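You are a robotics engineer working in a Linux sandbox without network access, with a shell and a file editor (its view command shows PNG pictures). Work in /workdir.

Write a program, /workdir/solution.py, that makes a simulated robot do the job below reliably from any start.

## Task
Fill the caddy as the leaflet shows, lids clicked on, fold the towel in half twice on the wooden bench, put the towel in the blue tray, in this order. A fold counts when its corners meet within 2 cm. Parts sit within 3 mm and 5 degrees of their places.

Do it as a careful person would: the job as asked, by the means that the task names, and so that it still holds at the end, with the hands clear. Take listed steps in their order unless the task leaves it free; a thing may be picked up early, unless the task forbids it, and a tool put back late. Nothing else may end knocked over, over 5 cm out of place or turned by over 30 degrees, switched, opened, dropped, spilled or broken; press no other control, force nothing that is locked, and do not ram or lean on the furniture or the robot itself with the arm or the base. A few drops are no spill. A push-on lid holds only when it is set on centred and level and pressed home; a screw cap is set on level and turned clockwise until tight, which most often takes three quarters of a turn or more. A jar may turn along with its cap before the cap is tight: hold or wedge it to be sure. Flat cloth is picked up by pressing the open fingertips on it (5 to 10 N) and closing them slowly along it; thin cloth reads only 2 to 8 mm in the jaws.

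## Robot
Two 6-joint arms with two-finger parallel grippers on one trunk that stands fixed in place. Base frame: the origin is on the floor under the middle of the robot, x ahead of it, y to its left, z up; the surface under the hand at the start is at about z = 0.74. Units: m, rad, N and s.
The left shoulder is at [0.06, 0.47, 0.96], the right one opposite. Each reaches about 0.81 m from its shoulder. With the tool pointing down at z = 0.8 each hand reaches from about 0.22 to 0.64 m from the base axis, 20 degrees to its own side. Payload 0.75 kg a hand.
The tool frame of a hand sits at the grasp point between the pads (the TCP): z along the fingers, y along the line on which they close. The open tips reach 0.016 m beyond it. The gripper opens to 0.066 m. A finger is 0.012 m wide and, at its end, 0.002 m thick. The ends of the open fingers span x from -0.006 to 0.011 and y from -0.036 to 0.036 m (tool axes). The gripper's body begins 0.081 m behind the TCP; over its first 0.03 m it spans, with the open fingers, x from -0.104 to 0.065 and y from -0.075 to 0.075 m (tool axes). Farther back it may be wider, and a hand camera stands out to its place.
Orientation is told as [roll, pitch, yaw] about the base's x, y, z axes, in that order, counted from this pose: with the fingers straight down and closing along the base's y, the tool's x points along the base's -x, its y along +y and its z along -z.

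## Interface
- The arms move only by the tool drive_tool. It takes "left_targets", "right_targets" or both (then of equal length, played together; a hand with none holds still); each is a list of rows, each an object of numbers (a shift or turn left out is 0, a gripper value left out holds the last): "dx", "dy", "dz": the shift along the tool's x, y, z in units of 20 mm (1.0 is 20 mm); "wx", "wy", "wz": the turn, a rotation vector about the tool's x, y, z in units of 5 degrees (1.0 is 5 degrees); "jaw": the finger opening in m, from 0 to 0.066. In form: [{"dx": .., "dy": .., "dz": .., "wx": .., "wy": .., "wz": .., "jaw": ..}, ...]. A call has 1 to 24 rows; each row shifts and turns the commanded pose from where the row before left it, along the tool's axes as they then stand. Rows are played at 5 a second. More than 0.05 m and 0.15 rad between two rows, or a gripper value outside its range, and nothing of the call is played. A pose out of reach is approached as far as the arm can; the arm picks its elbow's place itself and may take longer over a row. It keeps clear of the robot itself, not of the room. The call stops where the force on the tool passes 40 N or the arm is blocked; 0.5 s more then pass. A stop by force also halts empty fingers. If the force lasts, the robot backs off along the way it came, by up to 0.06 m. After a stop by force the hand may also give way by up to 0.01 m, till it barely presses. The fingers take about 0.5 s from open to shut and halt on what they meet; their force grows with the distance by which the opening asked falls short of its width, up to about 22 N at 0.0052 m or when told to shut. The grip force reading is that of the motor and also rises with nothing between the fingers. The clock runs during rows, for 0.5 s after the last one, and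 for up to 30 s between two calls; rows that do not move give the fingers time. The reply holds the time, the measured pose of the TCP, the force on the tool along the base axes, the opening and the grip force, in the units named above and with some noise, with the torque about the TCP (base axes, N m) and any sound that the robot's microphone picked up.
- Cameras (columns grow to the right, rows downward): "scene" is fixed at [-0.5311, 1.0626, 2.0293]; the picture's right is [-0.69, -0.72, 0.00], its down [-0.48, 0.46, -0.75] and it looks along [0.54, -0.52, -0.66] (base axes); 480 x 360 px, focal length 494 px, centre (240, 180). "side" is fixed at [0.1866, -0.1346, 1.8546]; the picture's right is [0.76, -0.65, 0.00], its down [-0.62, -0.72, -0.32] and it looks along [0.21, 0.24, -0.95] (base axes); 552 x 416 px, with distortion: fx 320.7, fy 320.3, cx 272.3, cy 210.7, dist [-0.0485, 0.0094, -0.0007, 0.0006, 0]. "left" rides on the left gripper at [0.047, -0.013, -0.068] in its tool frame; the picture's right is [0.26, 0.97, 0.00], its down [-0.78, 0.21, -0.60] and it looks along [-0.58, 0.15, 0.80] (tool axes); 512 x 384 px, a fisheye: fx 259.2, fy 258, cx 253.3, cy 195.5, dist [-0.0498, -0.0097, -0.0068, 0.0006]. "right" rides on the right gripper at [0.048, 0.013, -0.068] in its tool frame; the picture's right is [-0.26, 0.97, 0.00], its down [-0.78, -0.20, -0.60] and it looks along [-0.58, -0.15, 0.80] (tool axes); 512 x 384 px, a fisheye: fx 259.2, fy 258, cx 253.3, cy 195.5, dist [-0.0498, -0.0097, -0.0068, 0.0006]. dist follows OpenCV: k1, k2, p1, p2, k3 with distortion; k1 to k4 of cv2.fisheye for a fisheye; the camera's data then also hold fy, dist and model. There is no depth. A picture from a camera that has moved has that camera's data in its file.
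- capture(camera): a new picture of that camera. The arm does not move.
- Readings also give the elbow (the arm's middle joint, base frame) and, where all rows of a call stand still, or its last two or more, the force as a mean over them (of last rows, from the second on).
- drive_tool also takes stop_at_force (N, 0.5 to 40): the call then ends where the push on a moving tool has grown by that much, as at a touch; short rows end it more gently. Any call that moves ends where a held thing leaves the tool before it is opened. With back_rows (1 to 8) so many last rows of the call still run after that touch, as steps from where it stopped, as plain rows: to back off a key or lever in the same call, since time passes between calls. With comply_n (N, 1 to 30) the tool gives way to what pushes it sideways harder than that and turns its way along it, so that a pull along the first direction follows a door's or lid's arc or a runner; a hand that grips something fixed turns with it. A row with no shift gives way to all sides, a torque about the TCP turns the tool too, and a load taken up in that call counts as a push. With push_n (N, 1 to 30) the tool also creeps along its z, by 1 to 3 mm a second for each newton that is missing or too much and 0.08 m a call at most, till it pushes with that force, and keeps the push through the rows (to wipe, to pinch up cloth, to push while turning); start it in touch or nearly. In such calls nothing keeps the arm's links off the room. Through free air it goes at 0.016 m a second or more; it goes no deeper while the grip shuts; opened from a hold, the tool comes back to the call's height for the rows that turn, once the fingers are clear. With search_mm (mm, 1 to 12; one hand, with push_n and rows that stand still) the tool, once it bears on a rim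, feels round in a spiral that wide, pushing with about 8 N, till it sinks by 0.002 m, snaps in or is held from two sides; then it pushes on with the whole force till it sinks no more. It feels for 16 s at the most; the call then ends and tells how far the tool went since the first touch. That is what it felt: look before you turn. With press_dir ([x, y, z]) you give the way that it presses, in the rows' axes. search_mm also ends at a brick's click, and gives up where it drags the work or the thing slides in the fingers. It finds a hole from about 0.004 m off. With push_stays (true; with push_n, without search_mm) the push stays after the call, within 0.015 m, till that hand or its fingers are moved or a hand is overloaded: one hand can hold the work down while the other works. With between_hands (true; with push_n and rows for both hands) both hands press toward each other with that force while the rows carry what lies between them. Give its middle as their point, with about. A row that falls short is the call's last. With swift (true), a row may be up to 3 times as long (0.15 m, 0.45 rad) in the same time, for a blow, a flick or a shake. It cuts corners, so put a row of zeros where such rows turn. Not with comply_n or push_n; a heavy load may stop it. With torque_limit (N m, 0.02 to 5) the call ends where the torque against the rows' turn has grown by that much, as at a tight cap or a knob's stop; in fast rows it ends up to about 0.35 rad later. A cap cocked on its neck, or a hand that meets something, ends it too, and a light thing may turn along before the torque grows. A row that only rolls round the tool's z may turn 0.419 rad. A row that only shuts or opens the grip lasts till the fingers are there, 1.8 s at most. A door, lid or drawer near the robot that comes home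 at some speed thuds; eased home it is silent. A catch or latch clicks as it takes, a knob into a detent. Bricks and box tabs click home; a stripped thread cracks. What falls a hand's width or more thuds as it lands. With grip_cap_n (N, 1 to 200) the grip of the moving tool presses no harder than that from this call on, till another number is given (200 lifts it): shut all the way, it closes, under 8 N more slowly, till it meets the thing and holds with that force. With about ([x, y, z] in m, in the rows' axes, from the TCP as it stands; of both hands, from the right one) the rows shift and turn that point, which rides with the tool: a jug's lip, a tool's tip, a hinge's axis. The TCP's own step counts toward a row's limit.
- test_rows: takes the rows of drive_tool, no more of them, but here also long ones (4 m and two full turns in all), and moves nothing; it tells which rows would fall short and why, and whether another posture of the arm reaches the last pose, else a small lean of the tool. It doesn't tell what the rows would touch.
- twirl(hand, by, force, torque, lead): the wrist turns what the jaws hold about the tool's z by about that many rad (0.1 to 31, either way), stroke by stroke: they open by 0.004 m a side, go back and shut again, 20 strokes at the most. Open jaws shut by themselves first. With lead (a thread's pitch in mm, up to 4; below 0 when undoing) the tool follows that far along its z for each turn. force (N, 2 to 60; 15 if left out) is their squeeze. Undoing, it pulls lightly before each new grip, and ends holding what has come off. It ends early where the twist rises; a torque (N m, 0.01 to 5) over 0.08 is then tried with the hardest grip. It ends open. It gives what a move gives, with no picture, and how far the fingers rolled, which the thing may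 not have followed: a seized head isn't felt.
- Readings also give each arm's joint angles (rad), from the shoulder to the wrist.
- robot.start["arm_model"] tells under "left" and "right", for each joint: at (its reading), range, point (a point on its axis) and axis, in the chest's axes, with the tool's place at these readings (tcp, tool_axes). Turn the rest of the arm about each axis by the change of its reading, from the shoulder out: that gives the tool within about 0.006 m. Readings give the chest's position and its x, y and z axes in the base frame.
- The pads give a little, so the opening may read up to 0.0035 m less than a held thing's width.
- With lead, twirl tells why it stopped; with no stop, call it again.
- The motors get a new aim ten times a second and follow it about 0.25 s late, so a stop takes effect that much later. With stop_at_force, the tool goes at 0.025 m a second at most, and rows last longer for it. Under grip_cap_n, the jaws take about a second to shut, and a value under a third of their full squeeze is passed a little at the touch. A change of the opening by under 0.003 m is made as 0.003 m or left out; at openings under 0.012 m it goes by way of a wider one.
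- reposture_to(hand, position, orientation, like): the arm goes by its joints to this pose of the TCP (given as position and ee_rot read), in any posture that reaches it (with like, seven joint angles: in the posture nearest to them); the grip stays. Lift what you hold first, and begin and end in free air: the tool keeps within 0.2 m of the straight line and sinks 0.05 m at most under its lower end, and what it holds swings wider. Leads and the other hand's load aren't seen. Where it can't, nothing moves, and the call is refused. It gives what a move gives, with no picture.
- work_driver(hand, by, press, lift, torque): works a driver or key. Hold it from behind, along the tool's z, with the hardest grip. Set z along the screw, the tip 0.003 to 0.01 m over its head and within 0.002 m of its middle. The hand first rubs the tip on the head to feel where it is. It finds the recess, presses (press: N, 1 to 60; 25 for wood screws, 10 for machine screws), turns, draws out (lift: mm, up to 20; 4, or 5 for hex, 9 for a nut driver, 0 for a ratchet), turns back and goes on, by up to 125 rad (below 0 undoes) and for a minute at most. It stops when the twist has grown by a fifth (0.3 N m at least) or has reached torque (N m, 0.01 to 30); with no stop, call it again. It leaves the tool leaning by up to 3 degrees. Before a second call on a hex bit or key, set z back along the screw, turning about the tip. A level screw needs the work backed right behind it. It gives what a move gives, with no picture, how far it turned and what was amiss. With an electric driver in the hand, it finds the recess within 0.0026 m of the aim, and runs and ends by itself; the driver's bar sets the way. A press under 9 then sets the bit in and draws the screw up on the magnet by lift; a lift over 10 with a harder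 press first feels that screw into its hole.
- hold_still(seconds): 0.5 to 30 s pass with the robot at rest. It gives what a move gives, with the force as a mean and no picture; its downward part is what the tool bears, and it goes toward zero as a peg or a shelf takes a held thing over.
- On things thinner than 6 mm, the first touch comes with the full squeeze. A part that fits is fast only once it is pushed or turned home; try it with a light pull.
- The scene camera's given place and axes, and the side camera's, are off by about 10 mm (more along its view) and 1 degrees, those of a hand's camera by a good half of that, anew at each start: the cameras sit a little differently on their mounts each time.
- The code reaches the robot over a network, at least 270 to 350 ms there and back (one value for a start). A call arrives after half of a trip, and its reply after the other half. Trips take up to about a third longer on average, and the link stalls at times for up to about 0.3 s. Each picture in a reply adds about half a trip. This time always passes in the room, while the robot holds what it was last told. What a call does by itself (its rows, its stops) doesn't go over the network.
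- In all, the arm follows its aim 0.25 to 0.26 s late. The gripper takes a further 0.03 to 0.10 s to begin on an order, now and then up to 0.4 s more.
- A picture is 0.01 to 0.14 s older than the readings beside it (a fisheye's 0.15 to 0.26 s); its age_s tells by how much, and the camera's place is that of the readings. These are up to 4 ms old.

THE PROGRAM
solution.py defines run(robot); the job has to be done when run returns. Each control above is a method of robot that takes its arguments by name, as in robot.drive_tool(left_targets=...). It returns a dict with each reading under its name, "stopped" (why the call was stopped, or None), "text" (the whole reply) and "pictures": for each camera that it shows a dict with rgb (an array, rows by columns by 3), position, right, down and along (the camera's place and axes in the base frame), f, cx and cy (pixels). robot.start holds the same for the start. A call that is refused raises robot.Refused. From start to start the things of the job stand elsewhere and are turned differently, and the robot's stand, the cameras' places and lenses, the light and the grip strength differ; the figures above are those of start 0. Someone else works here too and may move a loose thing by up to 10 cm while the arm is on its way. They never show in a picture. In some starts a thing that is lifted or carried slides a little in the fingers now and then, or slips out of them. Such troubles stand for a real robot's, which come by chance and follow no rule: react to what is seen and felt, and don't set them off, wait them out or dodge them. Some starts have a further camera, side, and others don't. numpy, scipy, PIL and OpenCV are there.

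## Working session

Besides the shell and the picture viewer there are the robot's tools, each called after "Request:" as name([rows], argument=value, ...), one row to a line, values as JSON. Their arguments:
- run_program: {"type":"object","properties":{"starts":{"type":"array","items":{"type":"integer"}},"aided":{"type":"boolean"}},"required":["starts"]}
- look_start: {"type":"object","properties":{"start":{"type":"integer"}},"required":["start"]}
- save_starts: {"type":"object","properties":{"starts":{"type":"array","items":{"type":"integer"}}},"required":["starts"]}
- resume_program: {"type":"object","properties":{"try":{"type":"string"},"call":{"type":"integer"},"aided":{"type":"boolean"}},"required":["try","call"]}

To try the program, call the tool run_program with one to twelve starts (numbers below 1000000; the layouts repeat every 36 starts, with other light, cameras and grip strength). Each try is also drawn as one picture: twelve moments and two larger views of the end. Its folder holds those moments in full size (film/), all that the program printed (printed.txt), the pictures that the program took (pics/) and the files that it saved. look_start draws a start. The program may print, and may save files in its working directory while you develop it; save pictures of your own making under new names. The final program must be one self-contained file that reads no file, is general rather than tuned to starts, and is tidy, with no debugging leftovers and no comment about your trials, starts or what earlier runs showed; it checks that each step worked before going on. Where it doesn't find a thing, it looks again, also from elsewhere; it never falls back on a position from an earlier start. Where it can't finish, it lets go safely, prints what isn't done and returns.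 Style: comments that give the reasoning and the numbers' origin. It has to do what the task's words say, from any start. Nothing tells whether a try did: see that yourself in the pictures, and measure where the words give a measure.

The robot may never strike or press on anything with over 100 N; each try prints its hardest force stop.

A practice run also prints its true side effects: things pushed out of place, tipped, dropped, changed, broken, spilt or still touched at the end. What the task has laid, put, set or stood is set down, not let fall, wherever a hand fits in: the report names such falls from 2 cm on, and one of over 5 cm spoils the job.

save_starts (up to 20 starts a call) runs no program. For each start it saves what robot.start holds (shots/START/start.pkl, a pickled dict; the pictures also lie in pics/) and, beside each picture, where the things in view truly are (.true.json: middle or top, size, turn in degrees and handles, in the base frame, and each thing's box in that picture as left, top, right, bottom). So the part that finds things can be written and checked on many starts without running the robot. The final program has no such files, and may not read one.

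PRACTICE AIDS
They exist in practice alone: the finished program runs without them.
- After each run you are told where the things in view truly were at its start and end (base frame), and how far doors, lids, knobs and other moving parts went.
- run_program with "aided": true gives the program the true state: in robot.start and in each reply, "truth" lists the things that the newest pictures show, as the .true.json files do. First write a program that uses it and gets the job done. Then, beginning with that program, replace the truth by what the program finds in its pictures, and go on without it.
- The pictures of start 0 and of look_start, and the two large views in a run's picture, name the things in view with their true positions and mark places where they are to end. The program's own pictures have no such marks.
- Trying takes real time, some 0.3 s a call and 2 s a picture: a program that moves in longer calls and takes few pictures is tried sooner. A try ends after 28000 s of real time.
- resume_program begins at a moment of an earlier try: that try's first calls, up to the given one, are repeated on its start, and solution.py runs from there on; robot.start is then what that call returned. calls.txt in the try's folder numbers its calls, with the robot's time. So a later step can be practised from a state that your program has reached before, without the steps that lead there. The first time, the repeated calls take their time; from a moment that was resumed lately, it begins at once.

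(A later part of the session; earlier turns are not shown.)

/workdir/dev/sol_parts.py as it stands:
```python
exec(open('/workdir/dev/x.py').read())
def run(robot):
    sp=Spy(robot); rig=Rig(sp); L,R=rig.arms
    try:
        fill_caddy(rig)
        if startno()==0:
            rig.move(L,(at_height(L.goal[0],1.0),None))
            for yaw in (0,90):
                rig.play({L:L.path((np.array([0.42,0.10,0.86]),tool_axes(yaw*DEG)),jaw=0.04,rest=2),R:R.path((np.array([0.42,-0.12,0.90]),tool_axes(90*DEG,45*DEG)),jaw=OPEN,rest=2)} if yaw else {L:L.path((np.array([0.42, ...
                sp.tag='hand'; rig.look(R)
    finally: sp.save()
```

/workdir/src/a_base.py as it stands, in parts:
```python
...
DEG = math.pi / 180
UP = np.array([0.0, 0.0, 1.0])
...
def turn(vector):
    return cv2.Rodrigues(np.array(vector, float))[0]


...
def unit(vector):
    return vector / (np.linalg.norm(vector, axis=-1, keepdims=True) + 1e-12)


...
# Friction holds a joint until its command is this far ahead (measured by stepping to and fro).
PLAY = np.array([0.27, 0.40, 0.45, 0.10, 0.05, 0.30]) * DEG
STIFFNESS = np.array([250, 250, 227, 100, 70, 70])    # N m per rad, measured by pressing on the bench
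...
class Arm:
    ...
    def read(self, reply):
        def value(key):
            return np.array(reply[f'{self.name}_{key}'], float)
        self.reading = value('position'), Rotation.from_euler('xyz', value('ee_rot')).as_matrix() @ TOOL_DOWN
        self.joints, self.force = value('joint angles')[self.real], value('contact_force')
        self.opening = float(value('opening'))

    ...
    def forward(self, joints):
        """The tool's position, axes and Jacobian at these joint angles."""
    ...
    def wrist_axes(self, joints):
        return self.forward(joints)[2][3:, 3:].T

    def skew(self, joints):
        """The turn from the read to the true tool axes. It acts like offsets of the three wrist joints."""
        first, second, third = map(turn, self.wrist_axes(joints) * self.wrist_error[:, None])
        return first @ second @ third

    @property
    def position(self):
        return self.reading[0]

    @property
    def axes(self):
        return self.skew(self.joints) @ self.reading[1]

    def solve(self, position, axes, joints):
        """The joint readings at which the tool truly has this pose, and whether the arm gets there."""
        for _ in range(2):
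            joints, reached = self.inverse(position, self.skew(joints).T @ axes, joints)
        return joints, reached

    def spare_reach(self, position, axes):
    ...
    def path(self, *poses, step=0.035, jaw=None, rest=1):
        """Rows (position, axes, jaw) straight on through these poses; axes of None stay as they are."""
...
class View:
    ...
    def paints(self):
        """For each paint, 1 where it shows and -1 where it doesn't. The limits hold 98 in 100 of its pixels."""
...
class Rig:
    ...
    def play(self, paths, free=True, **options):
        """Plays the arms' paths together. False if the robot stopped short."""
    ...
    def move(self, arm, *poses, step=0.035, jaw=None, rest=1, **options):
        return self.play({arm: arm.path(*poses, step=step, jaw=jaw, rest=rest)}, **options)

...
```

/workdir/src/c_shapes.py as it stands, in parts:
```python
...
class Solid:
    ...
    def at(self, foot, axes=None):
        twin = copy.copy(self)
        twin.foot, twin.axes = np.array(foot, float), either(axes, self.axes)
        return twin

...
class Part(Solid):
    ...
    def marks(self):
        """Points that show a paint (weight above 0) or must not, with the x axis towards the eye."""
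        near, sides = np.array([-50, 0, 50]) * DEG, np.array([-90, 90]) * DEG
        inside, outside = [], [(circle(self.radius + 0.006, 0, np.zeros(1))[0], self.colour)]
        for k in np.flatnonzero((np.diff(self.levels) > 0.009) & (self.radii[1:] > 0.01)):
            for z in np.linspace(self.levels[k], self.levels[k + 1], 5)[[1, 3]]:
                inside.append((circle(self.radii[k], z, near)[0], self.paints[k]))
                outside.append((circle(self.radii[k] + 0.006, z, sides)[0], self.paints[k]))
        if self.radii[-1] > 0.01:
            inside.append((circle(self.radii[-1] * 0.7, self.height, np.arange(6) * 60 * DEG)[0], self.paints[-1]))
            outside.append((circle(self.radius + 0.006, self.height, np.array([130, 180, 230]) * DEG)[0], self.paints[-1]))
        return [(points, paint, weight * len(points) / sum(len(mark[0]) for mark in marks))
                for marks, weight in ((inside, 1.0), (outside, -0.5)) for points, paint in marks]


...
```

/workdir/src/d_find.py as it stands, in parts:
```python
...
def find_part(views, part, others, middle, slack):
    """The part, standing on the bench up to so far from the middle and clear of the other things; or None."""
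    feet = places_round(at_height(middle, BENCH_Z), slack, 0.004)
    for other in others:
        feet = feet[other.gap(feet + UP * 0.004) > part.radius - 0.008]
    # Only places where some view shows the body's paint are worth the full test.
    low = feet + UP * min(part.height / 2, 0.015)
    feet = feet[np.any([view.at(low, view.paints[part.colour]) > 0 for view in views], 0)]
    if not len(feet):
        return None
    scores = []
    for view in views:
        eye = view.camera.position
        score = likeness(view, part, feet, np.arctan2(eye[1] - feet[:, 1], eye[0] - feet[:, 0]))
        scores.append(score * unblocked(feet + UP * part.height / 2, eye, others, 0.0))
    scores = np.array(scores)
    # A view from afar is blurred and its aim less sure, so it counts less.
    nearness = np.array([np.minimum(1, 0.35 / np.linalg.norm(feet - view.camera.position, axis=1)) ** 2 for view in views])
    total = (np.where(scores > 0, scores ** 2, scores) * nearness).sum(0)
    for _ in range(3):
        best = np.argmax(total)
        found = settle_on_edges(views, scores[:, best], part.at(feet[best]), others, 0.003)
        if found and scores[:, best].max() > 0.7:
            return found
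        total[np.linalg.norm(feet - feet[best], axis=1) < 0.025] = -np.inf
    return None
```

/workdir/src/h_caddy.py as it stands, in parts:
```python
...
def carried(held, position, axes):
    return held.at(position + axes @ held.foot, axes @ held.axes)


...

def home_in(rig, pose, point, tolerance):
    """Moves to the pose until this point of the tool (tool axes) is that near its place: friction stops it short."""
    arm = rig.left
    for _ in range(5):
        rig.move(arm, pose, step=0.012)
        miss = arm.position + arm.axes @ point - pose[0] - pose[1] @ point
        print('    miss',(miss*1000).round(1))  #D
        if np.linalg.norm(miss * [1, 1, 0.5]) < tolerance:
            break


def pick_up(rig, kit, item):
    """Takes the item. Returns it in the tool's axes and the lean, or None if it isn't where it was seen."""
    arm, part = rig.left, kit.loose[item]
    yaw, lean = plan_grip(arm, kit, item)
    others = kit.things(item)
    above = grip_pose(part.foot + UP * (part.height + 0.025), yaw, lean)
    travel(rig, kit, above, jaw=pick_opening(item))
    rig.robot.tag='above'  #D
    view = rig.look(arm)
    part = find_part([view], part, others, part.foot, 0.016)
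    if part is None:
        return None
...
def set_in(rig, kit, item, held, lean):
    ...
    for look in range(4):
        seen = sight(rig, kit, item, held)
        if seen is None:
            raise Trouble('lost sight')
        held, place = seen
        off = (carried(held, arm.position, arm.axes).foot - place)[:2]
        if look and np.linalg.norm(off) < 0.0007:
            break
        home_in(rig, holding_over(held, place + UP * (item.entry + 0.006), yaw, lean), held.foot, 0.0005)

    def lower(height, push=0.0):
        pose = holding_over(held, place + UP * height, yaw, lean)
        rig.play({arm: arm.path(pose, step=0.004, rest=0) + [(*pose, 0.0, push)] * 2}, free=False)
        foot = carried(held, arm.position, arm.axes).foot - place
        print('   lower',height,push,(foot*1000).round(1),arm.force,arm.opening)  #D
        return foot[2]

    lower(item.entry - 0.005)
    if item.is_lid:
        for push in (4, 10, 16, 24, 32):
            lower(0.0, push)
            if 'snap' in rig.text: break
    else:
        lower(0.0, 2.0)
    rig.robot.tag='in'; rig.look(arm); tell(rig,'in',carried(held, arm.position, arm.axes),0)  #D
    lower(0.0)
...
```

```bash
cd /workdir; python - <<'E'
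import re
def sub(f,a,b,n=1):
    s=open(f).read(); assert s.count(a)>=1,(f,a); open(f,'w').write(s.replace(a,b) if n==0 else s.replace(a,b,n))
sub('src/a_base.py','[0.27, 0.40, 0.45, 0.10, 0.05, 0.30]','[0.27, 0.40, 0.30, 0.08, 0.06, 0.22]')
sub('src/a_base.py','''    def solve(self, position, axes, joints):''','''    @property
    def aimed(self):
        """The pose from which the next row leads on."""
        position, axes, _ = self.forward(self.aim)
        return position, self.skew(self.aim) @ axes

    def solve(self, position, axes, joints):''')
sub('src/c_shapes.py','np.array([-50, 0, 50]) * DEG','np.array([-38, 0, 38]) * DEG')
sub('src/d_find.py','''    low = feet + UP * min(part.height / 2, 0.015)
    feet = feet[np.any([view.at(low, view.paints[part.colour]) > 0 for view in views], 0)]
''','''    low = feet + UP * min(part.height * 0.7, 0.02)
    feet = feet[np.any([view.at(low + unit((view.camera.position - low) * [1, 1, 0]) * part.radius * 0.8,
                                view.paints[part.colour]) > 0 for view in views], 0)]
''')
s=open('src/h_caddy.py').read()
a=s.index('def home_in'); b=s.index('def pick_up')
s=s[:a]+'''def home_in(rig, pose, point, tolerance):
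    """Moves towards the pose until this point of the tool (tool axes) is so near its place, sideways.

    The big joints stick for 2 to 4 mm. The wrist hardly does, so the last bit is made by tilting it, a degree at most.
    """
    arm = rig.left
    for _ in range(7):
        miss = arm.position + arm.axes @ point - pose[0] - pose[1] @ point
        print('    miss',(miss*1000).round(1))  #D
        if np.linalg.norm(miss[:2]) < tolerance and abs(miss[2]) < 0.002:
            return
        position, axes = arm.aimed
        wrist = position - arm.reading[1][:, 2] * arm.hand_length
        lever = position + axes @ point - wrist
        tilt = turn(np.cross(lever, UP * (miss[:2] @ lever[:2]) / lever[2] - miss * [1, 1, 0]) / (lever @ lever))
        if abs(miss[2]) < 0.002 and np.linalg.norm(np.cross(UP, tilt @ arm.axes @ pose[1][2])) < DEG:
            rig.play({arm: [(wrist + tilt @ (position - wrist), tilt @ axes, arm.jaw)] * 3}, free=False)
        else:
            rig.move(arm, pose, step=0.012, rest=2)


'''+s[b:]
a=s.index('    def lower(height'); b=s.index('    lower(item.entry - 0.005)')
s=s[:a]+'''    position, axes = arm.goal = arm.aimed
    position = position - UP * (carried(held, arm.position, arm.axes).foot - place)[2]

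    def lower(height, push=0.0):
        pose = position + UP * height, axes
        rig.play({arm: arm.path(pose, step=0.004, rest=0) + [(*pose, 0.0, push)] * 2}, free=False)
        foot = carried(held, arm.position, arm.axes).foot - place
        print('   lower',height,push,(foot*1000).round(1),arm.force,arm.opening)  #D
        return foot[2]

'''+s[b:]
s=s.replace("place + UP * (item.entry + 0.006), yaw, lean), held.foot, 0.0005)","place + UP * (item.entry + 0.005), yaw, lean), held.foot, 0.0004)")
s=s.replace("lower(item.entry - 0.005)","lower(item.entry - 0.004)")
open('src/h_caddy.py','w').write(s)
E
cp dev/sol_parts.py solution.py; cat dev/q9.py
```

```text
from pp import *
import time
k=int(sys.argv[1]); F=cache_files(); sel=eval(sys.argv[2]) if len(sys.argv)>2 else list(F)[k::2]
for n in sel:
    V=cached(F[n]); VL=[v for v in V if v.name=='left']; S=solids(V[0].truth); t0=time.time(); out=[]
    lf=find_block(V,Leaflet([0.76,0.05,.74]),[],(0.15,0.2),21*DEG); t=th(V[0].truth,'topping set leaflet')
    if t: out.append('leaf '+('NONE'+str(settle_on_edges.debug) if lf is None else f"{np.linalg.norm((lf.foot-t[0]['centre'])[:2])*1000:.0f}/{wrap(angle_of(lf.axes[:,0])-(t[0]['yaw']+90)*DEG,np.pi)/DEG:.0f}"))
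    known=[lf] if lf else []
    c=find_block(VL,Caddy([0.42,0.42,.74]),known,(0.24,0.22),45*DEG); t=[s for s in S if s.name=='caddy'][0]
    out.append('caddy '+('NONE' if c is None else f"{np.linalg.norm((c.foot-t.foot)[:2])*1000:.0f}/{wrap(angle_of(c.axes[:,0])-angle_of(t.axes[:,0]),np.pi/2)/DEG:.0f}")); known+=[c] if c else []
    for name in ['syrup bottle','oil bottle','cocoa shaker','sugar shaker','bottle lid','bottle lid','shaker lid','shaker lid']:
        p=find_part(VL,Part(name,*KINDS[name]),known,np.array([.54,.42,0]),(0.34,0.28))
        if p is None: out.append(name[:5]+' NONE')
        else:
            e=min([np.linalg.norm((p.foot-s.foot)[:2])*1000 for s in S if s.name==name] or [999]); known.append(p); out.append(f'{e:.0f}' if e<12 else f'{name} BAD {e:.0f} {p.foot[:2]} {settle_on_edges.debug}')
    print(n,*out,f't={time.time()-t0:.0f}',flush=True)
```

Request:
run_program(starts=[0,1,2,3], aided=true)

```text
start 0: the program crashed; ended at 167 s after 81 calls; force stops 0; side effects: none; picture: runs/025_start0/film.png
truly, at the start (base frame, m): topping caddy middle [0.378, 0.372, 0.755], turned -93.0 degrees; syrup bottle middle [0.579, 0.334, 0.799], turned -173.0 degrees; oil bottle middle [0.547, 0.628, 0.799], turned -78.0 degrees; sugar shaker middle [0.42, 0.554, 0.772], turned -99.0 degrees; cocoa shaker middle [0.645, 0.557, 0.772], turned 7.0 degrees; bottle lid middle [0.398, 0.484, 0.757], turned -155.0 degrees; bottle lid middle [0.356, 0.554, 0.757], turned 43.0 degrees; shaker lid middle [0.754, 0.345, 0.747], turned -170.0 degrees; shaker lid middle [0.609, 0.406, 0.747], turned -11.0 degrees; towel middle [0.452, 0.054, 0.741], its own corners [[0.286, -0.179, 0.741], [0.604, -0.183, 0.741], [0.611, 0.279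, 0.741], [0.294, 0.282, 0.743]], 100% lying open; wooden bench top [0.56, 0.05, 0.74], turned -90.0 degrees; blue tray top [0.415, -0.315, 0.745], turned -90.0 degrees; blue tray middle [0.415, -0.315, 0.755], turned -90.0 degrees
truly, at the end (base frame, m): topping caddy middle [0.378, 0.372, 0.755], turned -93.0 degrees; syrup bottle middle [0.359, 0.394, 0.79], turned 90.0 degrees; oil bottle middle [0.545, 0.625, 0.799], turned -85.0 degrees; sugar shaker middle [0.42, 0.554, 0.772], turned -99.0 degrees; cocoa shaker middle [0.645, 0.557, 0.772], turned 7.0 degrees; bottle lid middle [0.398, 0.484, 0.757], turned -155.0 degrees; bottle lid middle [0.356, 0.554, 0.757], turned 43.0 degrees; shaker lid middle [0.754, 0.345, 0.747], turned -170.0 degrees; shaker lid middle [0.609, 0.406, 0.747], turned -11.0 degrees; towel middle [0.452, 0.054, 0.741], its own corners [[0.286, -0.179, 0.741], [0.604, -0.183, 0.741], [0.611, 0.279, 0.741], [0.294, 0.282, 0.743]], 100% lying open; wooden bench top [0.56, 0.05, 0.74], turned -90.0 degrees; blue tray top [0.415, -0.315, 0.745], turned -90.0 degrees; blue tray middle [0.415, -0.315, 0.755], turned -90.0 degrees
Traceback (most recent call last):
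  File "solution.py", line 5, in run
    fill_caddy(rig)
    ~~~~~~~~~~^^^^^
  File "/workdir/src/h_caddy.py", line 413, in fill_caddy
    set_in(rig, kit, item, *taken)
    ~~~~~~^^^^^^^^^^^^^^^^^^^^^^^^
  File "/workdir/src/h_caddy.py", line 365, in set_in
    raise Trouble('lost sight')
<run_path>.Trouble: lost sight

start 1: the program ran to its end; ended at 413 s after 243 calls; force stops 0; side effects: none; picture: runs/025_start1/film.png
truly, at the start (base frame, m): topping caddy middle [0.336, 0.405, 0.755], turned -89.0 degrees; syrup bottle middle [0.757, 0.385, 0.799], turned -43.0 degrees; oil bottle middle [0.587, 0.401, 0.799], turned 126.0 degrees; sugar shaker middle [0.555, 0.505, 0.772], turned 92.0 degrees; cocoa shaker middle [0.484, 0.4, 0.772], turned -149.0 degrees; bottle lid middle [0.525, 0.315, 0.757], turned 18.0 degrees; bottle lid middle [0.649, 0.578, 0.757], turned 133.0 degrees; shaker lid middle [0.278, 0.556, 0.747], turned -27.0 degrees; shaker lid middle [0.446, 0.489, 0.747], turned 150.0 degrees; towel middle [0.452, 0.054, 0.741], its own corners [[0.286, -0.179, 0.741], [0.604, -0.183, 0.741], [0.611, 0.279, 0.741], [0.294, 0.282, 0.743]], 100% lying open; wooden bench top [0.56, 0.05, 0.74], turned -90.0 degrees; blue tray top [0.415, -0.315, 0.745], turned -90.0 degrees; blue tray middle [0.415, -0.315, 0.755], turned -90.0 degrees
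truly, at the end (base frame, m): topping caddy middle [0.336, 0.405, 0.755], turned -89.0 degrees; syrup bottle middle [0.367, 0.435, 0.807], turned 24.0 degrees; oil bottle middle [0.366, 0.374, 0.807], turned 165.0 degrees; sugar shaker middle [0.304, 0.434, 0.78], turned 118.0 degrees; cocoa shaker middle [0.305, 0.373, 0.78], turned -110.0 degrees; bottle lid middle [0.367, 0.435, 0.854], turned 36.0 degrees; bottle lid middle [0.366, 0.374, 0.854], turned 128.0 degrees; shaker lid middle [0.305, 0.373, 0.811], turned 1.0 degrees; shaker lid middle [0.304, 0.434, 0.811], turned -126.0 degrees; towel middle [0.452, 0.054, 0.741], its own corners [[0.286, -0.179, 0.741], [0.604, -0.183, 0.741], [0.611, 0.279, 0.741], [0.294, 0.282, 0.743]], 100% lying open; wooden bench top [0.56, 0.05, 0.74], turned -90.0 degrees; blue tray top [0.415, -0.315, 0.745], turned -90.0 degrees; blue tray middle [0.415, -0.315, 0.755], turned -90.0 degrees; topping set leaflet middle [0.749, 0.013, 0.873], turned -94.0 degrees

start 2: the program crashed; ended at 258 s after 142 calls; force stops 6, the hardest at 44 N; side effects: cocoa shaker small is still touched; picture: runs/025_start2/film.png
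truly, at the start (base frame, m): topping caddy middle [0.423, 0.366, 0.755], turned -88.0 degrees; syrup bottle middle [0.606, 0.498, 0.799], turned -50.0 degrees; oil bottle middle [0.54, 0.392, 0.799], turned 175.0 degrees; sugar shaker middle [0.693, 0.428, 0.772], turned 12.0 degrees; cocoa shaker middle [0.63, 0.382, 0.772], turned 100.0 degrees; bottle lid middle [0.324, 0.53, 0.757], turned -134.0 degrees; bottle lid middle [0.424, 0.567, 0.757], turned 80.0 degrees; shaker lid middle [0.526, 0.541, 0.747], turned 5.0 degrees; shaker lid middle [0.57, 0.312, 0.747], turned -76.0 degrees; towel middle [0.452, 0.054, 0.741], its own corners [[0.286, -0.179, 0.741], [0.604, -0.183, 0.741], [0.611, 0.279, 0.741], [0.294, 0.282, 0.743]], 100% lying open; wooden bench top [0.56, 0.05, 0.74], turned -90.0 degrees; blue tray top [0.415, -0.315, 0.745], turned -90.0 degrees; blue tray middle [0.415, -0.315, 0.755], turned -90.0 degrees
truly, at the end (base frame, m): topping caddy middle [0.424, 0.366, 0.755], turned -88.0 degrees; syrup bottle middle [0.454, 0.398, 0.807], turned -51.0 degrees; oil bottle middle [0.407, 0.336, 0.789], turned -92.0 degrees; sugar shaker middle [0.393, 0.396, 0.78], turned 18.0 degrees; cocoa shaker middle [0.397, 0.323, 0.838], turned 138.0 degrees; bottle lid middle [0.324, 0.53, 0.757], turned -134.0 degrees; bottle lid middle [0.424, 0.567, 0.757], turned 80.0 degrees; shaker lid middle [0.526, 0.541, 0.747], turned 5.0 degrees; shaker lid middle [0.57, 0.312, 0.747], turned -76.0 degrees; towel middle [0.452, 0.054, 0.741], its own corners [[0.286, -0.179, 0.741], [0.604, -0.183, 0.741], [0.611, 0.279, 0.741], [0.294, 0.282, 0.743]], 100% lying open; wooden bench top [0.56, 0.05, 0.74], turned -90.0 degrees; blue tray top [0.415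, -0.315, 0.745], turned -90.0 degrees; blue tray middle [0.415, -0.315, 0.755], turned -90.0 degrees; topping set leaflet middle [0.761, 0.103, 0.873], turned -96.0 degrees
Traceback (most recent call last):
  File "solution.py", line 5, in run
    fill_caddy(rig)
    ~~~~~~~~~~^^^^^
  File "/workdir/src/h_caddy.py", line 413, in fill_caddy
    set_in(rig, kit, item, *taken)
    ~~~~~~^^^^^^^^^^^^^^^^^^^^^^^^
  File "/workdir/src/h_caddy.py", line 365, in set_in
    raise Trouble('lost sight')
<run_path>.Trouble: lost sight

start 3: the program ran to its end; ended at 489 s after 283 calls; force stops 0; side effects: none; picture: runs/025_start3/film.png
truly, at the start (base frame, m): topping caddy middle [0.272, 0.323, 0.755], turned -91.0 degrees; syrup bottle middle [0.478, 0.332, 0.799], turned 111.0 degrees; oil bottle middle [0.569, 0.428, 0.799], turned 66.0 degrees; sugar shaker middle [0.389, 0.399, 0.772], turned 84.0 degrees; cocoa shaker middle [0.486, 0.532, 0.772], turned -131.0 degrees; bottle lid middle [0.453, 0.456, 0.757], turned 95.0 degrees; bottle lid middle [0.381, 0.471, 0.757], turned 12.0 degrees; shaker lid middle [0.383, 0.283, 0.747], turned -26.0 degrees; shaker lid middle [0.645, 0.349, 0.747], turned -134.0 degrees; towel middle [0.402, 0.004, 0.741], its own corners [[0.236, -0.229, 0.741], [0.554, -0.233, 0.741], [0.561, 0.229, 0.741], [0.244, 0.232, 0.743]], 100% lying open; wooden bench top [0.51, 0.0, 0.74], turned -90.0 degrees; blue tray top [0.365, -0.365, 0.745], turned -90.0 degrees; topping set leaflet middle [0.728, 0.064, 0.873], turned -96.0 degrees; blue tray middle [0.365, -0.365, 0.755], turned -90.0 degrees
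truly, at the end (base frame, m): topping caddy middle [0.273, 0.323, 0.755], turned -92.0 degrees; syrup bottle middle [0.304, 0.354, 0.807], turned 128.0 degrees; oil bottle middle [0.303, 0.292, 0.807], turned 99.0 degrees; sugar shaker middle [0.243, 0.355, 0.78], turned 100.0 degrees; cocoa shaker middle [0.24, 0.293, 0.78], turned -113.0 degrees; bottle lid middle [0.304, 0.354, 0.854], turned 97.0 degrees; bottle lid middle [0.303, 0.292, 0.854], turned 30.0 degrees; shaker lid middle [0.266, 0.279, 0.79], turned 84.0 degrees; shaker lid middle [0.243, 0.355, 0.811], turned -125.0 degrees; towel middle [0.402, 0.004, 0.741], its own corners [[0.236, -0.229, 0.741], [0.554, -0.233, 0.741], [0.561, 0.229, 0.741], [0.244, 0.232, 0.743]], 100% lying open; wooden bench top [0.51, 0.0, 0.74], turned -90.0 degrees; blue tray top [0.365, -0.365, 0.745], turned -90.0 degrees; blue tray middle [0.365, -0.365, 0.755], turned -90.0 degrees
```

```bash
cd /workdir; sed 's/  */ /g' runs/025_start1/out.txt | grep -v found | cut -c1-130 | sed 's/true \[[^]]*\]//' | sed -n '1,200p'
```

```text
label 0 1.0 [-0.07 0.18 3.82]
plan syrup bottle [0.7596 0.3843 0.74 ] 8.7 [-7. 40.]
[20] above syrup bottle q=0.77 tilt=[ 0.4 -0.4] err [0.2 4.8 3.7]  tilt 0
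 miss [ 1. -11.6 62.6]
 miss [0. 1.9 3.4]
 miss [0.4 2.5 0.7]
 miss [-1.2 0.2 -1.7]
 miss [-1.6 -1.3 -2.1]
 miss [-1.4 0.2 -2.4]
 miss [ 0.2 -0.4 -1. ]
[27] at syrup bottle q=0.77 tilt=[-0. -0.7] err [1.1 5. 4. ]  tilt 0
 grip miss [-1. 0.1 0.2]
 jaw 0.0389
set yaw 60.578758412655645
[31] held syrup bottle q=0.85 tilt=[0.2 1.6] err [-6.7 0.5 -3.7]  tilt 1
[31] caddy caddy q=1.00 tilt=[-0.2 0.2] err [-7.7 0.3 -3.8]  tilt 0
 off [ 2.8 -4.5 55.1] place [0.3593 0.4363 0.7442] held [-0.3 -0.3 0.2]
 miss [ 2.8 -4.5 28.1]
 miss [ 0.3 -1.3 1. ]
 miss [-0. -0.3 1. ]
[34] held syrup bottle q=0.86 tilt=[0.1 0.1] err [-7.8 0.7 -4.1]  tilt 0
[34] caddy caddy q=1.00 tilt=[0.1 0.1] err [-8.5 0.6 -3.9]  tilt 0
 off [ 0.7 -0.1 28.9] place [0.3584 0.4367 0.744 ] held [-0.1 0. -0. ]
 miss [ 0.7 -0.1 1.9]
 miss [-0.6 0.9 1.5]
 miss [ 1.3 -0. 1.6]
 miss [ 0.3 -0.3 1.2]
 miss [-0.2 -0.4 0.9]
 miss [-1.2 0.5 1. ]
 miss [-1.2 0.5 0.9]
[42] held syrup bottle q=0.86 tilt=[ 0.2 -0.1] err [-7.8 0.2 -4.6]  tilt 0
[42] caddy caddy q=0.99 tilt=[0.1 0.1] err [-8.4 0.5 -4.1]  tilt 0
 off [-0.5 0.7 27.7] place [0.3585 0.4366 0.7437] held [-0.1 0.1 0.1]
 miss [-0.5 0.7 0.7]
 miss [ 1.5 -1. -0.3]
 miss [-1.1 -0.5 -0.3]
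 miss [-0.5 1.3 0.3]
 miss [ 1.6 -0.3 0.2]
 miss [ 0.5 -0.8 -0.3]
 miss [ 0.4 -0.8 -0.3]
[50] held syrup bottle q=0.86 tilt=[ 0.2 -0.2] err [-7.2 0.7 -4.6]  tilt 1
[50] caddy caddy q=0.99 tilt=[0.1 0.1] err [-8.4 0.6 -4. ]  tilt 0
 off [-0.8 1.3 27.5] place [0.3584 0.4367 0.7438] held [-0. -0. -0.]
 miss [-0.8 1.3 0.5]
 miss [-0.9 0.5 -0. ]
 miss [-0.2 0.2 -0. ]
 lower 0.018 0.0 [ 2. -1.3 20.2] [-0.2 0.1 3.9] 0.0388
 lower 0.0 2.0 [ 0.5 -1.8 0.4] [1.4 0.7 1.3] 0.0388
[55] in syrup bottle q=0.00 tilt=[-0.1 0.3] err [-7.9 1. -4.1]  tilt 0
 lower 0.0 0.0 [ 0.5 -1.8 0.2] [ 0.9 -0.3 0.4] 0.0388
[59] after syrup bottle q=0.00 tilt=[0. 0.] err [-8.6 1.7 -4.2]  tilt 0
plan oil bottle [0.5876 0.3992 0.74 ] 10.0 [-8. 15.]
[61] above oil bottle q=0.87 tilt=[-0.4 -0.3] err [-0.2 1.5 2.8]  tilt 0
 miss [-4.8 -3.8 69.2]
 miss [3.6 1. 4.8]
 miss [0.2 1.1 0. ]
 miss [-0.1 -0.2 -0.4]
[65] at oil bottle q=0.87 tilt=[-0.3 -0.2] err [0.2 2. 2.2]  tilt 0
 grip miss [0.1 0.2 0.4]
 jaw 0.039
set yaw 30.168037306608085
[68] held oil bottle q=0.93 tilt=[0.3 0.3] err [-2.5 -1.3 0.3]  tilt 1
[68] caddy caddy q=0.96 tilt=[0. 0.] err [-2.3 -1.4 -0.1]  tilt 0
 off [-5.6 1.7 49.3] place [0.3648 0.3727 0.7479] held [ 0.6 -0.4 1.2]
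 miss [-5.6 1.7 22.3]
 miss [-1.4 -0.6 0. ]
 miss [ 0.5 -1.1 0.1]
 miss [ 1. -0.8 0.2]
 miss [-0.4 1.2 -0.2]
 miss [-0.2 1. -0.2]
 miss [-0.7 -0.1 -0.2]
[76] held oil bottle q=0.92 tilt=[-0.4 0.1] err [-2.7 -1. 0.3]  tilt 0
[76] caddy caddy q=0.92 tilt=[0.1 0.1] err [-2.3 -1.1 -0.1]  tilt 0
 off [ 2. -1. 27.3] place [0.3647 0.3729 0.7479] held [-0. -0.1 0. ]
 miss [ 2. -1. 0.3]
 miss [-0.1 -0.3 -0.4]
[78] held oil bottle q=0.91 tilt=[-0. -0.] err [-3.2 -1. 1.1]  tilt 0
[78] caddy caddy q=0.91 tilt=[0.1 0.1] err [-2.4 -1. 0.1]  tilt 0
 off [ 0.2 0.1 27. ] place [0.3646 0.373 0.7481] held [-0. 0. -0.]
 lower 0.018 0.0 [-1.4 -0.3 17.7] [1.3 0.7 3. ] 0.039
 lower 0.0 2.0 [-1.7 -0.4 -0.1] [0.1 1.7 2.7] 0.039
[81] in oil bottle q=0.00 tilt=[0. 0.1] err [-2.7 -0.8 0.8]  tilt 0
 lower 0.0 0.0 [-1.7 -0.4 -0.1] [2.1 0.7 3.4] 0.039
[85] after oil bottle q=0.00 tilt=[0. 0.] err [-1.4 -1. 0.1]  tilt 0
plan sugar shaker [0.5554 0.5067 0.74 ] 10.0 [ 4. 15.]
[87] above sugar shaker q=0.83 tilt=[-0.2 -0.2] err [0.4 3.1 2.8]  tilt 0
 miss [ 0.8 -1.8 46.9]
 miss [-0.6 0.4 -0.7]
[89] at sugar shaker q=0.82 tilt=[ 0.1 -0. ] err [0.4 3.7 2.3]  tilt 0
 grip miss [-0.3 0. 0.2]
 jaw 0.0388
set yaw 30.069745149565726
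[93] held sugar shaker q=0.93 tilt=[1. 0.5] err [-2.2 -1.6 0.4]  tilt 0
[93] caddy caddy q=0.88 tilt=[ 0. -0.1] err [-2.4 -1.2 -0.3]  tilt 0
 off [-0.2 0.6 52.6] place [0.3025 0.4346 0.7478] held [-0. -0.5 0.2]
 miss [-0.2 0.6 25.6]
 miss [ 0.3 -0.5 1.2]
 miss [ 0.3 -0.9 1.1]
 miss [1. 0. 1.3]
 miss [-0.4 0.3 1. ]
 miss [-1.2 0.8 0.7]
 miss [ 0.1 -1. 0.5]
[101] held sugar shaker q=0.84 tilt=[-0.1 0.5] err [-2.9 -1.1 0.6]  tilt 1
[101] caddy caddy q=0.93 tilt=[-0.2 -0.1] err [-2.8 -1.3 -0.4]  tilt 0
 off [ 1.1 0.1 28.1] place [0.3021 0.4346 0.7475] held [ 0. 0. -0.2]
 miss [1.1 0.1 1.1]
 miss [-1.2 0.6 0.2]
 miss [ 0.1 -0.4 0.4]
 miss [ 0.3 -0.1 0.4]
[105] held sugar shaker q=0.90 tilt=[0.3 1. ] err [-2.2 -0.8 0.2]  tilt 1
[105] caddy caddy q=0.96 tilt=[-0.1 -0.1] err [-2.7 -1.1 -0.2]  tilt 0
 off [ 0.5 -0.1 27.5] place [0.3022 0.4348 0.7478] held [-0.1 0.1 -0.1]
 lower 0.018 0.0 [-0.7 -0.6 18.3] [0.4 0.8 3.3] 0.0388
 lower 0.0 2.0 [-1.5 -2.2 0.3] [-0.8 0.6 2.4] 0.0388
[108] in sugar shaker q=0.00 tilt=[0.6 1.4] err [-3.2 -0.3 0.6]  tilt 1
 lower 0.0 0.0 [-1.5 -2.2 0.2] [-0.7 0.5 3.1] 0.0388
[112] after sugar shaker q=0.00 tilt=[0. 0.] err [-1.8 0.8 -0.2]  tilt 0
plan cocoa shaker [0.4838 0.3982 0.74 ] 10.0 [-10. 15.]
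[114] above cocoa shaker q=0.73 tilt=[-0. -0.3] err [0.9 1.6 2.2]  tilt 0
 miss [-1.1 -3.8 42.8]
 miss [-0.5 -0.2 0.9]
[116] at cocoa shaker q=0.73 tilt=[-0.1 -0.2] err [0.8 2.3 2.5]  tilt 0
 grip miss [0.4 0.5 0.9]
 jaw 0.0386
set yaw 30.216444816973695
[119] held cocoa shaker q=0.86 tilt=[0. 0.7] err [-3.3 -2.1 1. ]  tilt 1
[119] caddy caddy q=0.82 tilt=[-0.3 0.3] err [-3.1 -2.5 0.1]  tilt 0
 off [ 1.8 0. 52.9] place [0.3019 0.3715 0.7481] held [-0.1 -0.3 0.6]
 miss [ 1.8 0. 25.9]
 miss [-1.3 0.6 -0.3]
 miss [-0.2 -0.7 -0.9]
 miss [ 0.4 0.4 -1.2]
 miss [ 0.3 0.2 -1.3]
[124] held cocoa shaker q=0.79 tilt=[-0.4 0.1] err [-3.8 -1.9 0.9]  tilt 0
[124] caddy caddy q=0.88 tilt=[-0.3 -0.1] err [-3.3 -2.1 -0.4]  tilt 0
 off [ 0.7 0.1 26.5] place [0.3017 0.372 0.7474] held [ 0. 0.1 -0.1]
 lower 0.018 0.0 [-0.2 -0.3 18.6] [2.5 0.2 3.3] 0.0386
 lower 0.0 2.0 [-0.6 -1. 0.8] [ 0.9 -1. 7.9] 0.0386
[127] in cocoa shaker q=0.00 tilt=[-0.3 0.2] err [-3.9 -1.3 0.8]  tilt 0
 lower 0.0 0.0 [-1.1 -1.3 1. ] [0.1 0.4 4.2] 0.0386
[131] after cocoa shaker q=0.00 tilt=[0. 0.] err [-2.3 -1. -0.6]  tilt 0
plan bottle lid [0.525 0.3131 0.74 ] 10.0 [-19. 15.]
[133] above bottle lid q=0.96 tilt=[-0.2 -0.1] err [0.5 1.3 2.6]  tilt 0
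 miss [-0.7 -2.3 32.9]
 miss [-1.1 0.5 -0.1]
 miss [-1.2 0.5 -1.9]
 miss [-1.1 0.7 -2.4]
 miss [-0.5 1.3 -1.4]
 miss [-0.7 -0.5 -1.5]
[139] at bottle lid q=0.96 tilt=[-1.1 0.1] err [0.4 1.8 2.7]  tilt 0
 grip miss [-0.5 0.7 -1.3]
 jaw 0.0298
set yaw -0.07712809677204491
[142] held bottle lid q=0.97 tilt=[0.8 0.3] err [-0.1 -0.5 2.4]  tilt 1
[142] caddy caddy q=0.89 tilt=[-0.2 -0.8] err [-0.4 0.4 0.9]  tilt 0
[142] vessel syrup bottle q=0.79 tilt=[ 0. -0.4] err [-0.4 0.4 2.3]  tilt 0
 vessel vs hole [ 0.2 -0. 1. ]
 off [-1. -3.8 56.9] place [0.3666 0.4352 0.8396] held [-1.2 -0.5 0.1]
 miss [-1. -3.8 40.7]
 miss [-0.8 -0.3 1.5]
 miss [-0.5 0.2 0.4]
 miss [ 1.2 -0.1 0.9]
 miss [-2.3 0.3 -0.5]
 miss [ 2. -0.2 0.6]
 miss [-0.9 0.2 -0.1]
[150] held bottle lid q=0.89 tilt=[ 1.6 -0. ] err [0. 0.5 1.6]  tilt 1
[150] caddy caddy q=0.87 tilt=[-0.4 -0.3] err [-0.9 0.9 0.7]  tilt 0
[150] vessel syrup bottle q=0.80 tilt=[-0. -0.1] err [-0.6 0.8 2.2]  tilt 0
 vessel vs hole [ 0.9 -0.7 1.1]
 off [-0.9 -0.3 16.2] place [0.3664 0.4358 0.8395] held [-0.1 -0.1 -0.1]
 miss [-0.9 -0.3 0. ]
 miss [-0.2 0.2 0.2]
[152] held bottle lid q=0.93 tilt=[0.7 0.3] err [0.7 1. 2.1]  tilt 1
[152] caddy caddy q=0.92 tilt=[ 0.2 -0.3] err [0.1 1.2 0.8]  tilt 0
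[152] vessel syrup bottle q=0.86 tilt=[ 0.3 -0.1] err [-0.2 1.2 1.8]  tilt 0
 vessel vs hole [-0.4 -0.7 1. ]
 off [-0.5 -0.2 17.1] place [0.367 0.4362 0.8391] held [-0.2 0.1 0.1]
 lower 0.0072 0.0 [-1. 0.5 7. ] [0.5 1.2 3.7] 0.0298
 lower 0.0 4 [-0.7 0.6 0.5] [-0.1 0.7 6.2] 0.0298
[155] heard: snap
 lower 0.0 10 [-1.1 0. -0.6] [-2. -0.2 12.3] 0.0298
[156] in bottle lid q=0.00 tilt=[0.5 0.1] err [0.2 1.4 1.7]  tilt 1
 lower 0.0 0.0 [-0.9 -0. -0.4] [ 0.5 -0.6 4.7] 0.0298
[160] after bottle lid q=0.00 tilt=[0. 0.] err [-0. 1.2 2. ]  tilt 0
plan bottle lid [0.6519 0.5808 0.74 ] 10.0 [11. 15.]
plan bottle lid [0.5797 0.5354 0.74 ] 10.0 [ 7. 15.]
[172] above bottle lid q=0.94 tilt=[-0. -0.1] err [-0. 3.4 1.5]  tilt 0
 miss [-1.5 1.9 33. ]
 miss [-0.9 1. -0.3]
 miss [-0.2 0. -0.5]
[175] at bottle lid q=0.98 tilt=[-0.6 -0.4] err [0.1 3.7 1.9]  tilt 0
 grip miss [-0.1 -0.1 -0.5]
 jaw 0.0298
set yaw 0.33402510413343395
[179] held bottle lid q=1.00 tilt=[ 0.6 -0.1] err [-1.1 -0.9 2.1]  tilt 0
[179] caddy caddy q=0.72 tilt=[0.8 0.1] err [-0.8 -0.5 1.1]  tilt 0
[179] vessel oil bottle q=0.81 tilt=[ 0.9 -0. ] err [-1.4 -0.7 1.2]  tilt 0
 vessel vs hole [-2.5 -0.6 0.5]
 off [ 8.7 -1.1 57.7] place [0.365 0.3733 0.8385] held [ 0.2 -0.5 0.5]
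 miss [ 8.7 -1.1 41.5]
```

```bash
cd /workdir; f(){ sed 's/  */ /g' runs/025_start$1/out.txt | grep -v 'found\| miss \[' | cut -c1-150; }; f 1 | tail -48 | grep -v 'caddy\|vessel\|above\| at '; echo ==0; f 0 | tail -32; echo == 2; f 2 | grep -v 'caddy caddy\|above\| at ' | tail -48
```

```text
 off [ 1.9 1.2 34.2] place [0.3032 0.4346 0.807 ] held [-1.3 -0.4 -2.4]
[199] held shaker lid q=0.92 tilt=[1.2 0.1] err [-0.3 -0.2 1.8] true [0.304, 0.435, 0.826] tilt 0
 off [ 0.5 0.1 16.2] place [0.3031 0.4347 0.8044] held [ 0.1 -0.1 -0.1]
 lower 0.004 0.0 [-0.1 -0.2 3.6] [2. 1.9 3.3] 0.0398
[201] heard: snap
 lower 0.0 4 [ 0.6 -0.2 0.6] [ 0.1 2.5 10.5] 0.0398
[202] in shaker lid q=0.00 tilt=[ 0.9 -0.2] err [0. 0.8 1.8] true [0.304, 0.434, 0.811] tilt 0
 lower 0.0 0.0 [ 0.6 -0.1 0.6] [0.2 2.9 6.5] 0.0398
[206] after shaker lid q=0.00 tilt=[0. 0.] err [-0.9 0.7 0.6] true [0.304, 0.434, 0.811] tilt 0
plan shaker lid [0.2782 0.5551 0.74 ] 9.0 [-29. 15.]
 jaw 0.0401
set yaw 0.07564583032836288
[219] held shaker lid q=0.97 tilt=[3.6 0.4] err [-1.8 -1.1 2.6] true [0.302, 0.375, 0.843] tilt 2
 off [-3.6 2.3 32.6] place [0.3033 0.3716 0.8058] held [-1.4 -0.4 1.1]
[224] held shaker lid q=0.82 tilt=[1.4 0.2] err [-2.1 -1.6 2.7] true [0.306, 0.373, 0.824] tilt 2
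 off [ 0.6 -0.6 13.9] place [0.3031 0.372 0.8056] held [-0.1 0.1 0.4]
[227] held shaker lid q=0.85 tilt=[-0.3 0.4] err [-2.4 -0.8 3.2] true [0.306, 0.373, 0.823] tilt 3
 off [ 0.9 0.3 13.5] place [0.3027 0.3718 0.8056] held [ 0. -0. 0.]
[235] held shaker lid q=0.86 tilt=[-4.8 -0.4] err [-2.7 -1.4 2.5] true [0.305, 0.374, 0.823] tilt 3
 off [ 0.2 0.7 13. ] place [0.3028 0.372 0.8053] held [ 0.2 -0.1 -0.9]
 lower 0.004 0.0 [-0.1 0.5 3.2] [ 1.3 -0.3 2.6] 0.0401
 lower 0.0 4 [ 1.3 -0.2 0.9] [ 0.2 0.8 11.5] 0.0401
[238] heard: snap
 lower 0.0 10 [-0.1 -0.3 -0.5] [-0.7 -1.4 13.2] 0.0401
[239] in shaker lid q=0.00 tilt=[-4.7 -0.4] err [-2. -1.1 1.2] true [0.304, 0.373, 0.811] tilt 0
 lower 0.0 0.0 [ 0. -0.3 -0.4] [-0.3 0.5 7.2] 0.0401
[243] after shaker lid q=0.00 tilt=[0. 0.] err [-2.2 -1. 1.5] true [0.305, 0.373, 0.811] tilt 0
==0
label 0 1.0 [-0.11 0.24 4.13]
plan syrup bottle [0.5819 0.3353 0.74 ] 10.0 [-14. 15.]
plan syrup bottle [0.5808 0.3325 0.74 ] 10.0 [-15. 15.]
plan syrup bottle [0.5804 0.3327 0.74 ] 10.0 [-15. 15.]
[37] above syrup bottle q=0.76 tilt=[-0.2 0.4] err [ 0.6 -1.7 -0.8] true [0.579, 0.334, 0.799] tilt 0
[45] at syrup bottle q=0.86 tilt=[-0.4 0.5] err [ 0.1 -1.9 -0.6] true [0.579, 0.334, 0.799] tilt 0
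[52] at syrup bottle q=0.86 tilt=[-0.3 0.5] err [-0. -2.1 -0.7] true [0.579, 0.334, 0.799] tilt 0
[53] at syrup bottle q=0.86 tilt=[-0.3 0.5] err [ 0. -2. -0.6] true [0.579, 0.334, 0.799] tilt 0
 jaw 0.0391
set yaw -3.3337658304823696
[56] held syrup bottle q=0.90 tilt=[0.3 0.1] err [ 0.6 -0.9 0.2] true [0.411, 0.404, 0.857] tilt 1
[56] caddy caddy q=0.97 tilt=[0.1 0.3] err [ 0.7 -1.8 -0.5] true [0.378, 0.372, 0.755] tilt 0
 off [-0.1 3.6 50.9] place [0.4114 0.3994 0.7473] held [-0.2 -0.2 -0.5]
[64] held syrup bottle q=0.93 tilt=[-0.3 0.4] err [ 0. -1.2 -0.5] true [0.411, 0.4, 0.835] tilt 0
[64] caddy caddy q=0.96 tilt=[-0.1 0.4] err [ 0.6 -2.3 -0.9] true [0.378, 0.372, 0.755] tilt 0
 off [-0. -0.4 28.6] place [0.4114 0.3988 0.747 ] held [-0.1 -0. 0. ]
 lower 0.018 0.0 [ 3.3 -1.4 22.3] [-2.9 0.4 9.3] 0.0391
 lower 0.0 2.0 [15.9 -4.1 17.1] [-4.6 -0.7 24.1] 0.0391
[67] in syrup bottle q=0.00 tilt=[-3.6 1.2] err [ 1.7 -2. -6.3] true [0.422, 0.398, 0.829] tilt 0
 lower 0.0 0.0 [16. -4.1 17. ] [-4.9 0.7 22.8] 0.0391
[71] after syrup bottle q=0.00 tilt=[0. 0.] err [52.4 4.8 16. ] true [0.359, 0.394, 0.79] tilt 90
plan oil bottle [0.5476 0.6273 0.74 ] 10.0 [18. 15.]
[73] above oil bottle q=0.86 tilt=[-0.5 0. ] err [ 0. -2.1 0. ] true [0.547, 0.628, 0.799] tilt 0
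[78] at oil bottle q=0.89 tilt=[-0.6 0.1] err [-0.1 -2.7 -0.1] true [0.547, 0.628, 0.799] tilt 0
 jaw 0.0388
set yaw 26.610170697502156
[80] STOPPED stopped in row 5 (left hand): the held thing left the tool; the commanded pose is now the measured one
[81] held oil bottle q=0.16 tilt=[2.8 0.6] err [ -0.3 -0.4 130.1] true [0.545, 0.625, 0.799] tilt 0
== 2
label 0 1.0 [-0.11 0.24 3.76]
plan syrup bottle [0.6068 0.4967 0.74 ] 10.0 [ 3. 15.]
 jaw 0.0387
set yaw 2.044815171002245
[30] held syrup bottle q=0.86 tilt=[-0. 0.4] err [-0.1 -0.7 0.5] true [0.456, 0.399, 0.858] tilt 0
 off [ 2.9 0.8 51.5] place [0.453 0.3972 0.7479] held [-0.9 -0.2 -1.6]
[38] held syrup bottle q=0.88 tilt=[0.3 0.1] err [-0.1 -0.5 1.2] true [0.452, 0.398, 0.832] tilt 0
 off [-1.6 0.3 26. ] place [0.4533 0.397 0.7482] held [ 0.1 -0. 0.1]
[40] held syrup bottle q=0.89 tilt=[-0.1 0.2] err [-0.2 -0.8 1. ] true [0.454, 0.398, 0.833] tilt 0
 off [ 0.7 -0.1 27.1] place [0.4532 0.3971 0.748 ] held [-0.1 0. 0. ]
[44] held syrup bottle q=0.90 tilt=[-0. 0.1] err [-0.3 -1.1 0.8] true [0.454, 0.398, 0.834] tilt 0
 off [ 0.6 -0.4 27.9] place [0.4531 0.3971 0.7479] held [-0. -0. 0.]
 lower 0.018 0.0 [-0.3 -0.8 20.5] [ 1.8 -0.7 2.3] 0.0387
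 lower 0.0 2.0 [-0.2 -0.4 0.8] [ 0.9 -0.9 4.5] 0.0387
[47] in syrup bottle q=0.00 tilt=[-0.1 0.2] err [ 0.4 -0.9 0.5] true [0.453, 0.398, 0.807] tilt 0
 lower 0.0 0.0 [-0.2 -0.3 0.8] [ 0.8 -0.7 4. ] 0.0387
[51] after syrup bottle q=0.00 tilt=[0. 0.] err [ 0.1 -0.9 -0.1] true [0.453, 0.398, 0.807] tilt 0
plan oil bottle [0.5397 0.3916 0.74 ] 9.4 [-39. 15.]
 jaw 0.0385
set yaw 31.884429730531174
[60] held oil bottle q=0.94 tilt=[0.3 0.5] err [ 0.8 -1.6 0.5] true [0.455, 0.336, 0.857] tilt 1
 off [ 0.1 -0.7 50.8] place [0.4554 0.3346 0.7477] held [ 1.1 -0.3 0.3]
[68] held oil bottle q=0.94 tilt=[-0.5 -0.1] err [ 0.1 -1.4 0. ] true [0.455, 0.336, 0.832] tilt 0
 off [ 0.4 -0.2 25.2] place [0.4553 0.3348 0.7478] held [-0. -0. -0.]
 lower 0.018 0.0 [ 3.6 -0.7 22.5] [0.3 0.4 6.2] 0.0385
 lower 0.0 2.0 [14.2 -2.7 21.9] [-7.7 0.6 29. ] 0.0385
[71] in oil bottle q=0.00 tilt=[-3.6 0.5] err [ 0.7 -1.5 -0.4] true [0.466, 0.334, 0.829] tilt 1
 lower 0.0 0.0 [14.8 -2.8 21.9] [-8.4 3. 24.8] 0.0385
[73] left hand out of reach, approached as far as the arm can: row 1 (row 1: the arm can't take that pose from this posture; short by 0.0 m and 0.052 
[75] after oil bottle q=0.00 tilt=[0. 0.] err [33.3 -8.2 -3.2] true [0.422, 0.343, 0.81] tilt 44
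plan sugar shaker [0.6931 0.4262 0.74 ] 10.0 [-4. 15.]
 jaw 0.0384
set yaw 1.999052780246225
[105] held sugar shaker q=0.90 tilt=[ 0.6 -0.6] err [ 0.1 -1.2 1.5] true [0.396, 0.401, 0.823] tilt 1
 off [ 4. 5.6 44.6] place [0.3917 0.3946 0.7479] held [-0.7 -0.4 0. ]
[113] held sugar shaker q=0.92 tilt=[-0.1 -0.2] err [-0.2 -1. 1.1] true [0.392, 0.396, 0.804] tilt 1
 off [ 0.1 0.6 25.3] place [0.3918 0.3946 0.7478] held [ 0. 0. -0.]
 lower 0.018 0.0 [ 0.5 0.1 21.7] [-2.6 -0.8 12.1] 0.0385
 lower 0.0 2.0 [0.1 0.6 1.3] [-3.2 -0.5 14.2] 0.0385
[116] in sugar shaker q=0.00 tilt=[-0.3 -0.1] err [ 0.4 -1.2 0. ] true [0.392, 0.396, 0.781] tilt 2
 lower 0.0 0.0 [0.3 0.6 1.3] [-5.2 -0.2 12.1] 0.0385
[120] after sugar shaker q=0.00 tilt=[0. 0.] err [-1.2 -1.4 -0.2] true [0.393, 0.396, 0.78] tilt 0
plan cocoa shaker [0.6294 0.3799 0.74 ] 10.0 [-9. 15.]
 jaw 0.0385
set yaw 32.00354039105953
[134] held cocoa shaker q=0.89 tilt=[-2.9 0. ] err [ 0.3 -1.4 0.3] true [0.404, 0.335, 0.841] tilt 3
 off [11.4 1.3 62.1] place [0.3946 0.3323 0.7473] held [-3.6 -0.4 -1.1]
[142] held cocoa shaker q=0.43 tilt=[-7.1 -3.6] err [ 4.3 1.4 -25.8] true [0.397, 0.323, 0.838] tilt 12
```

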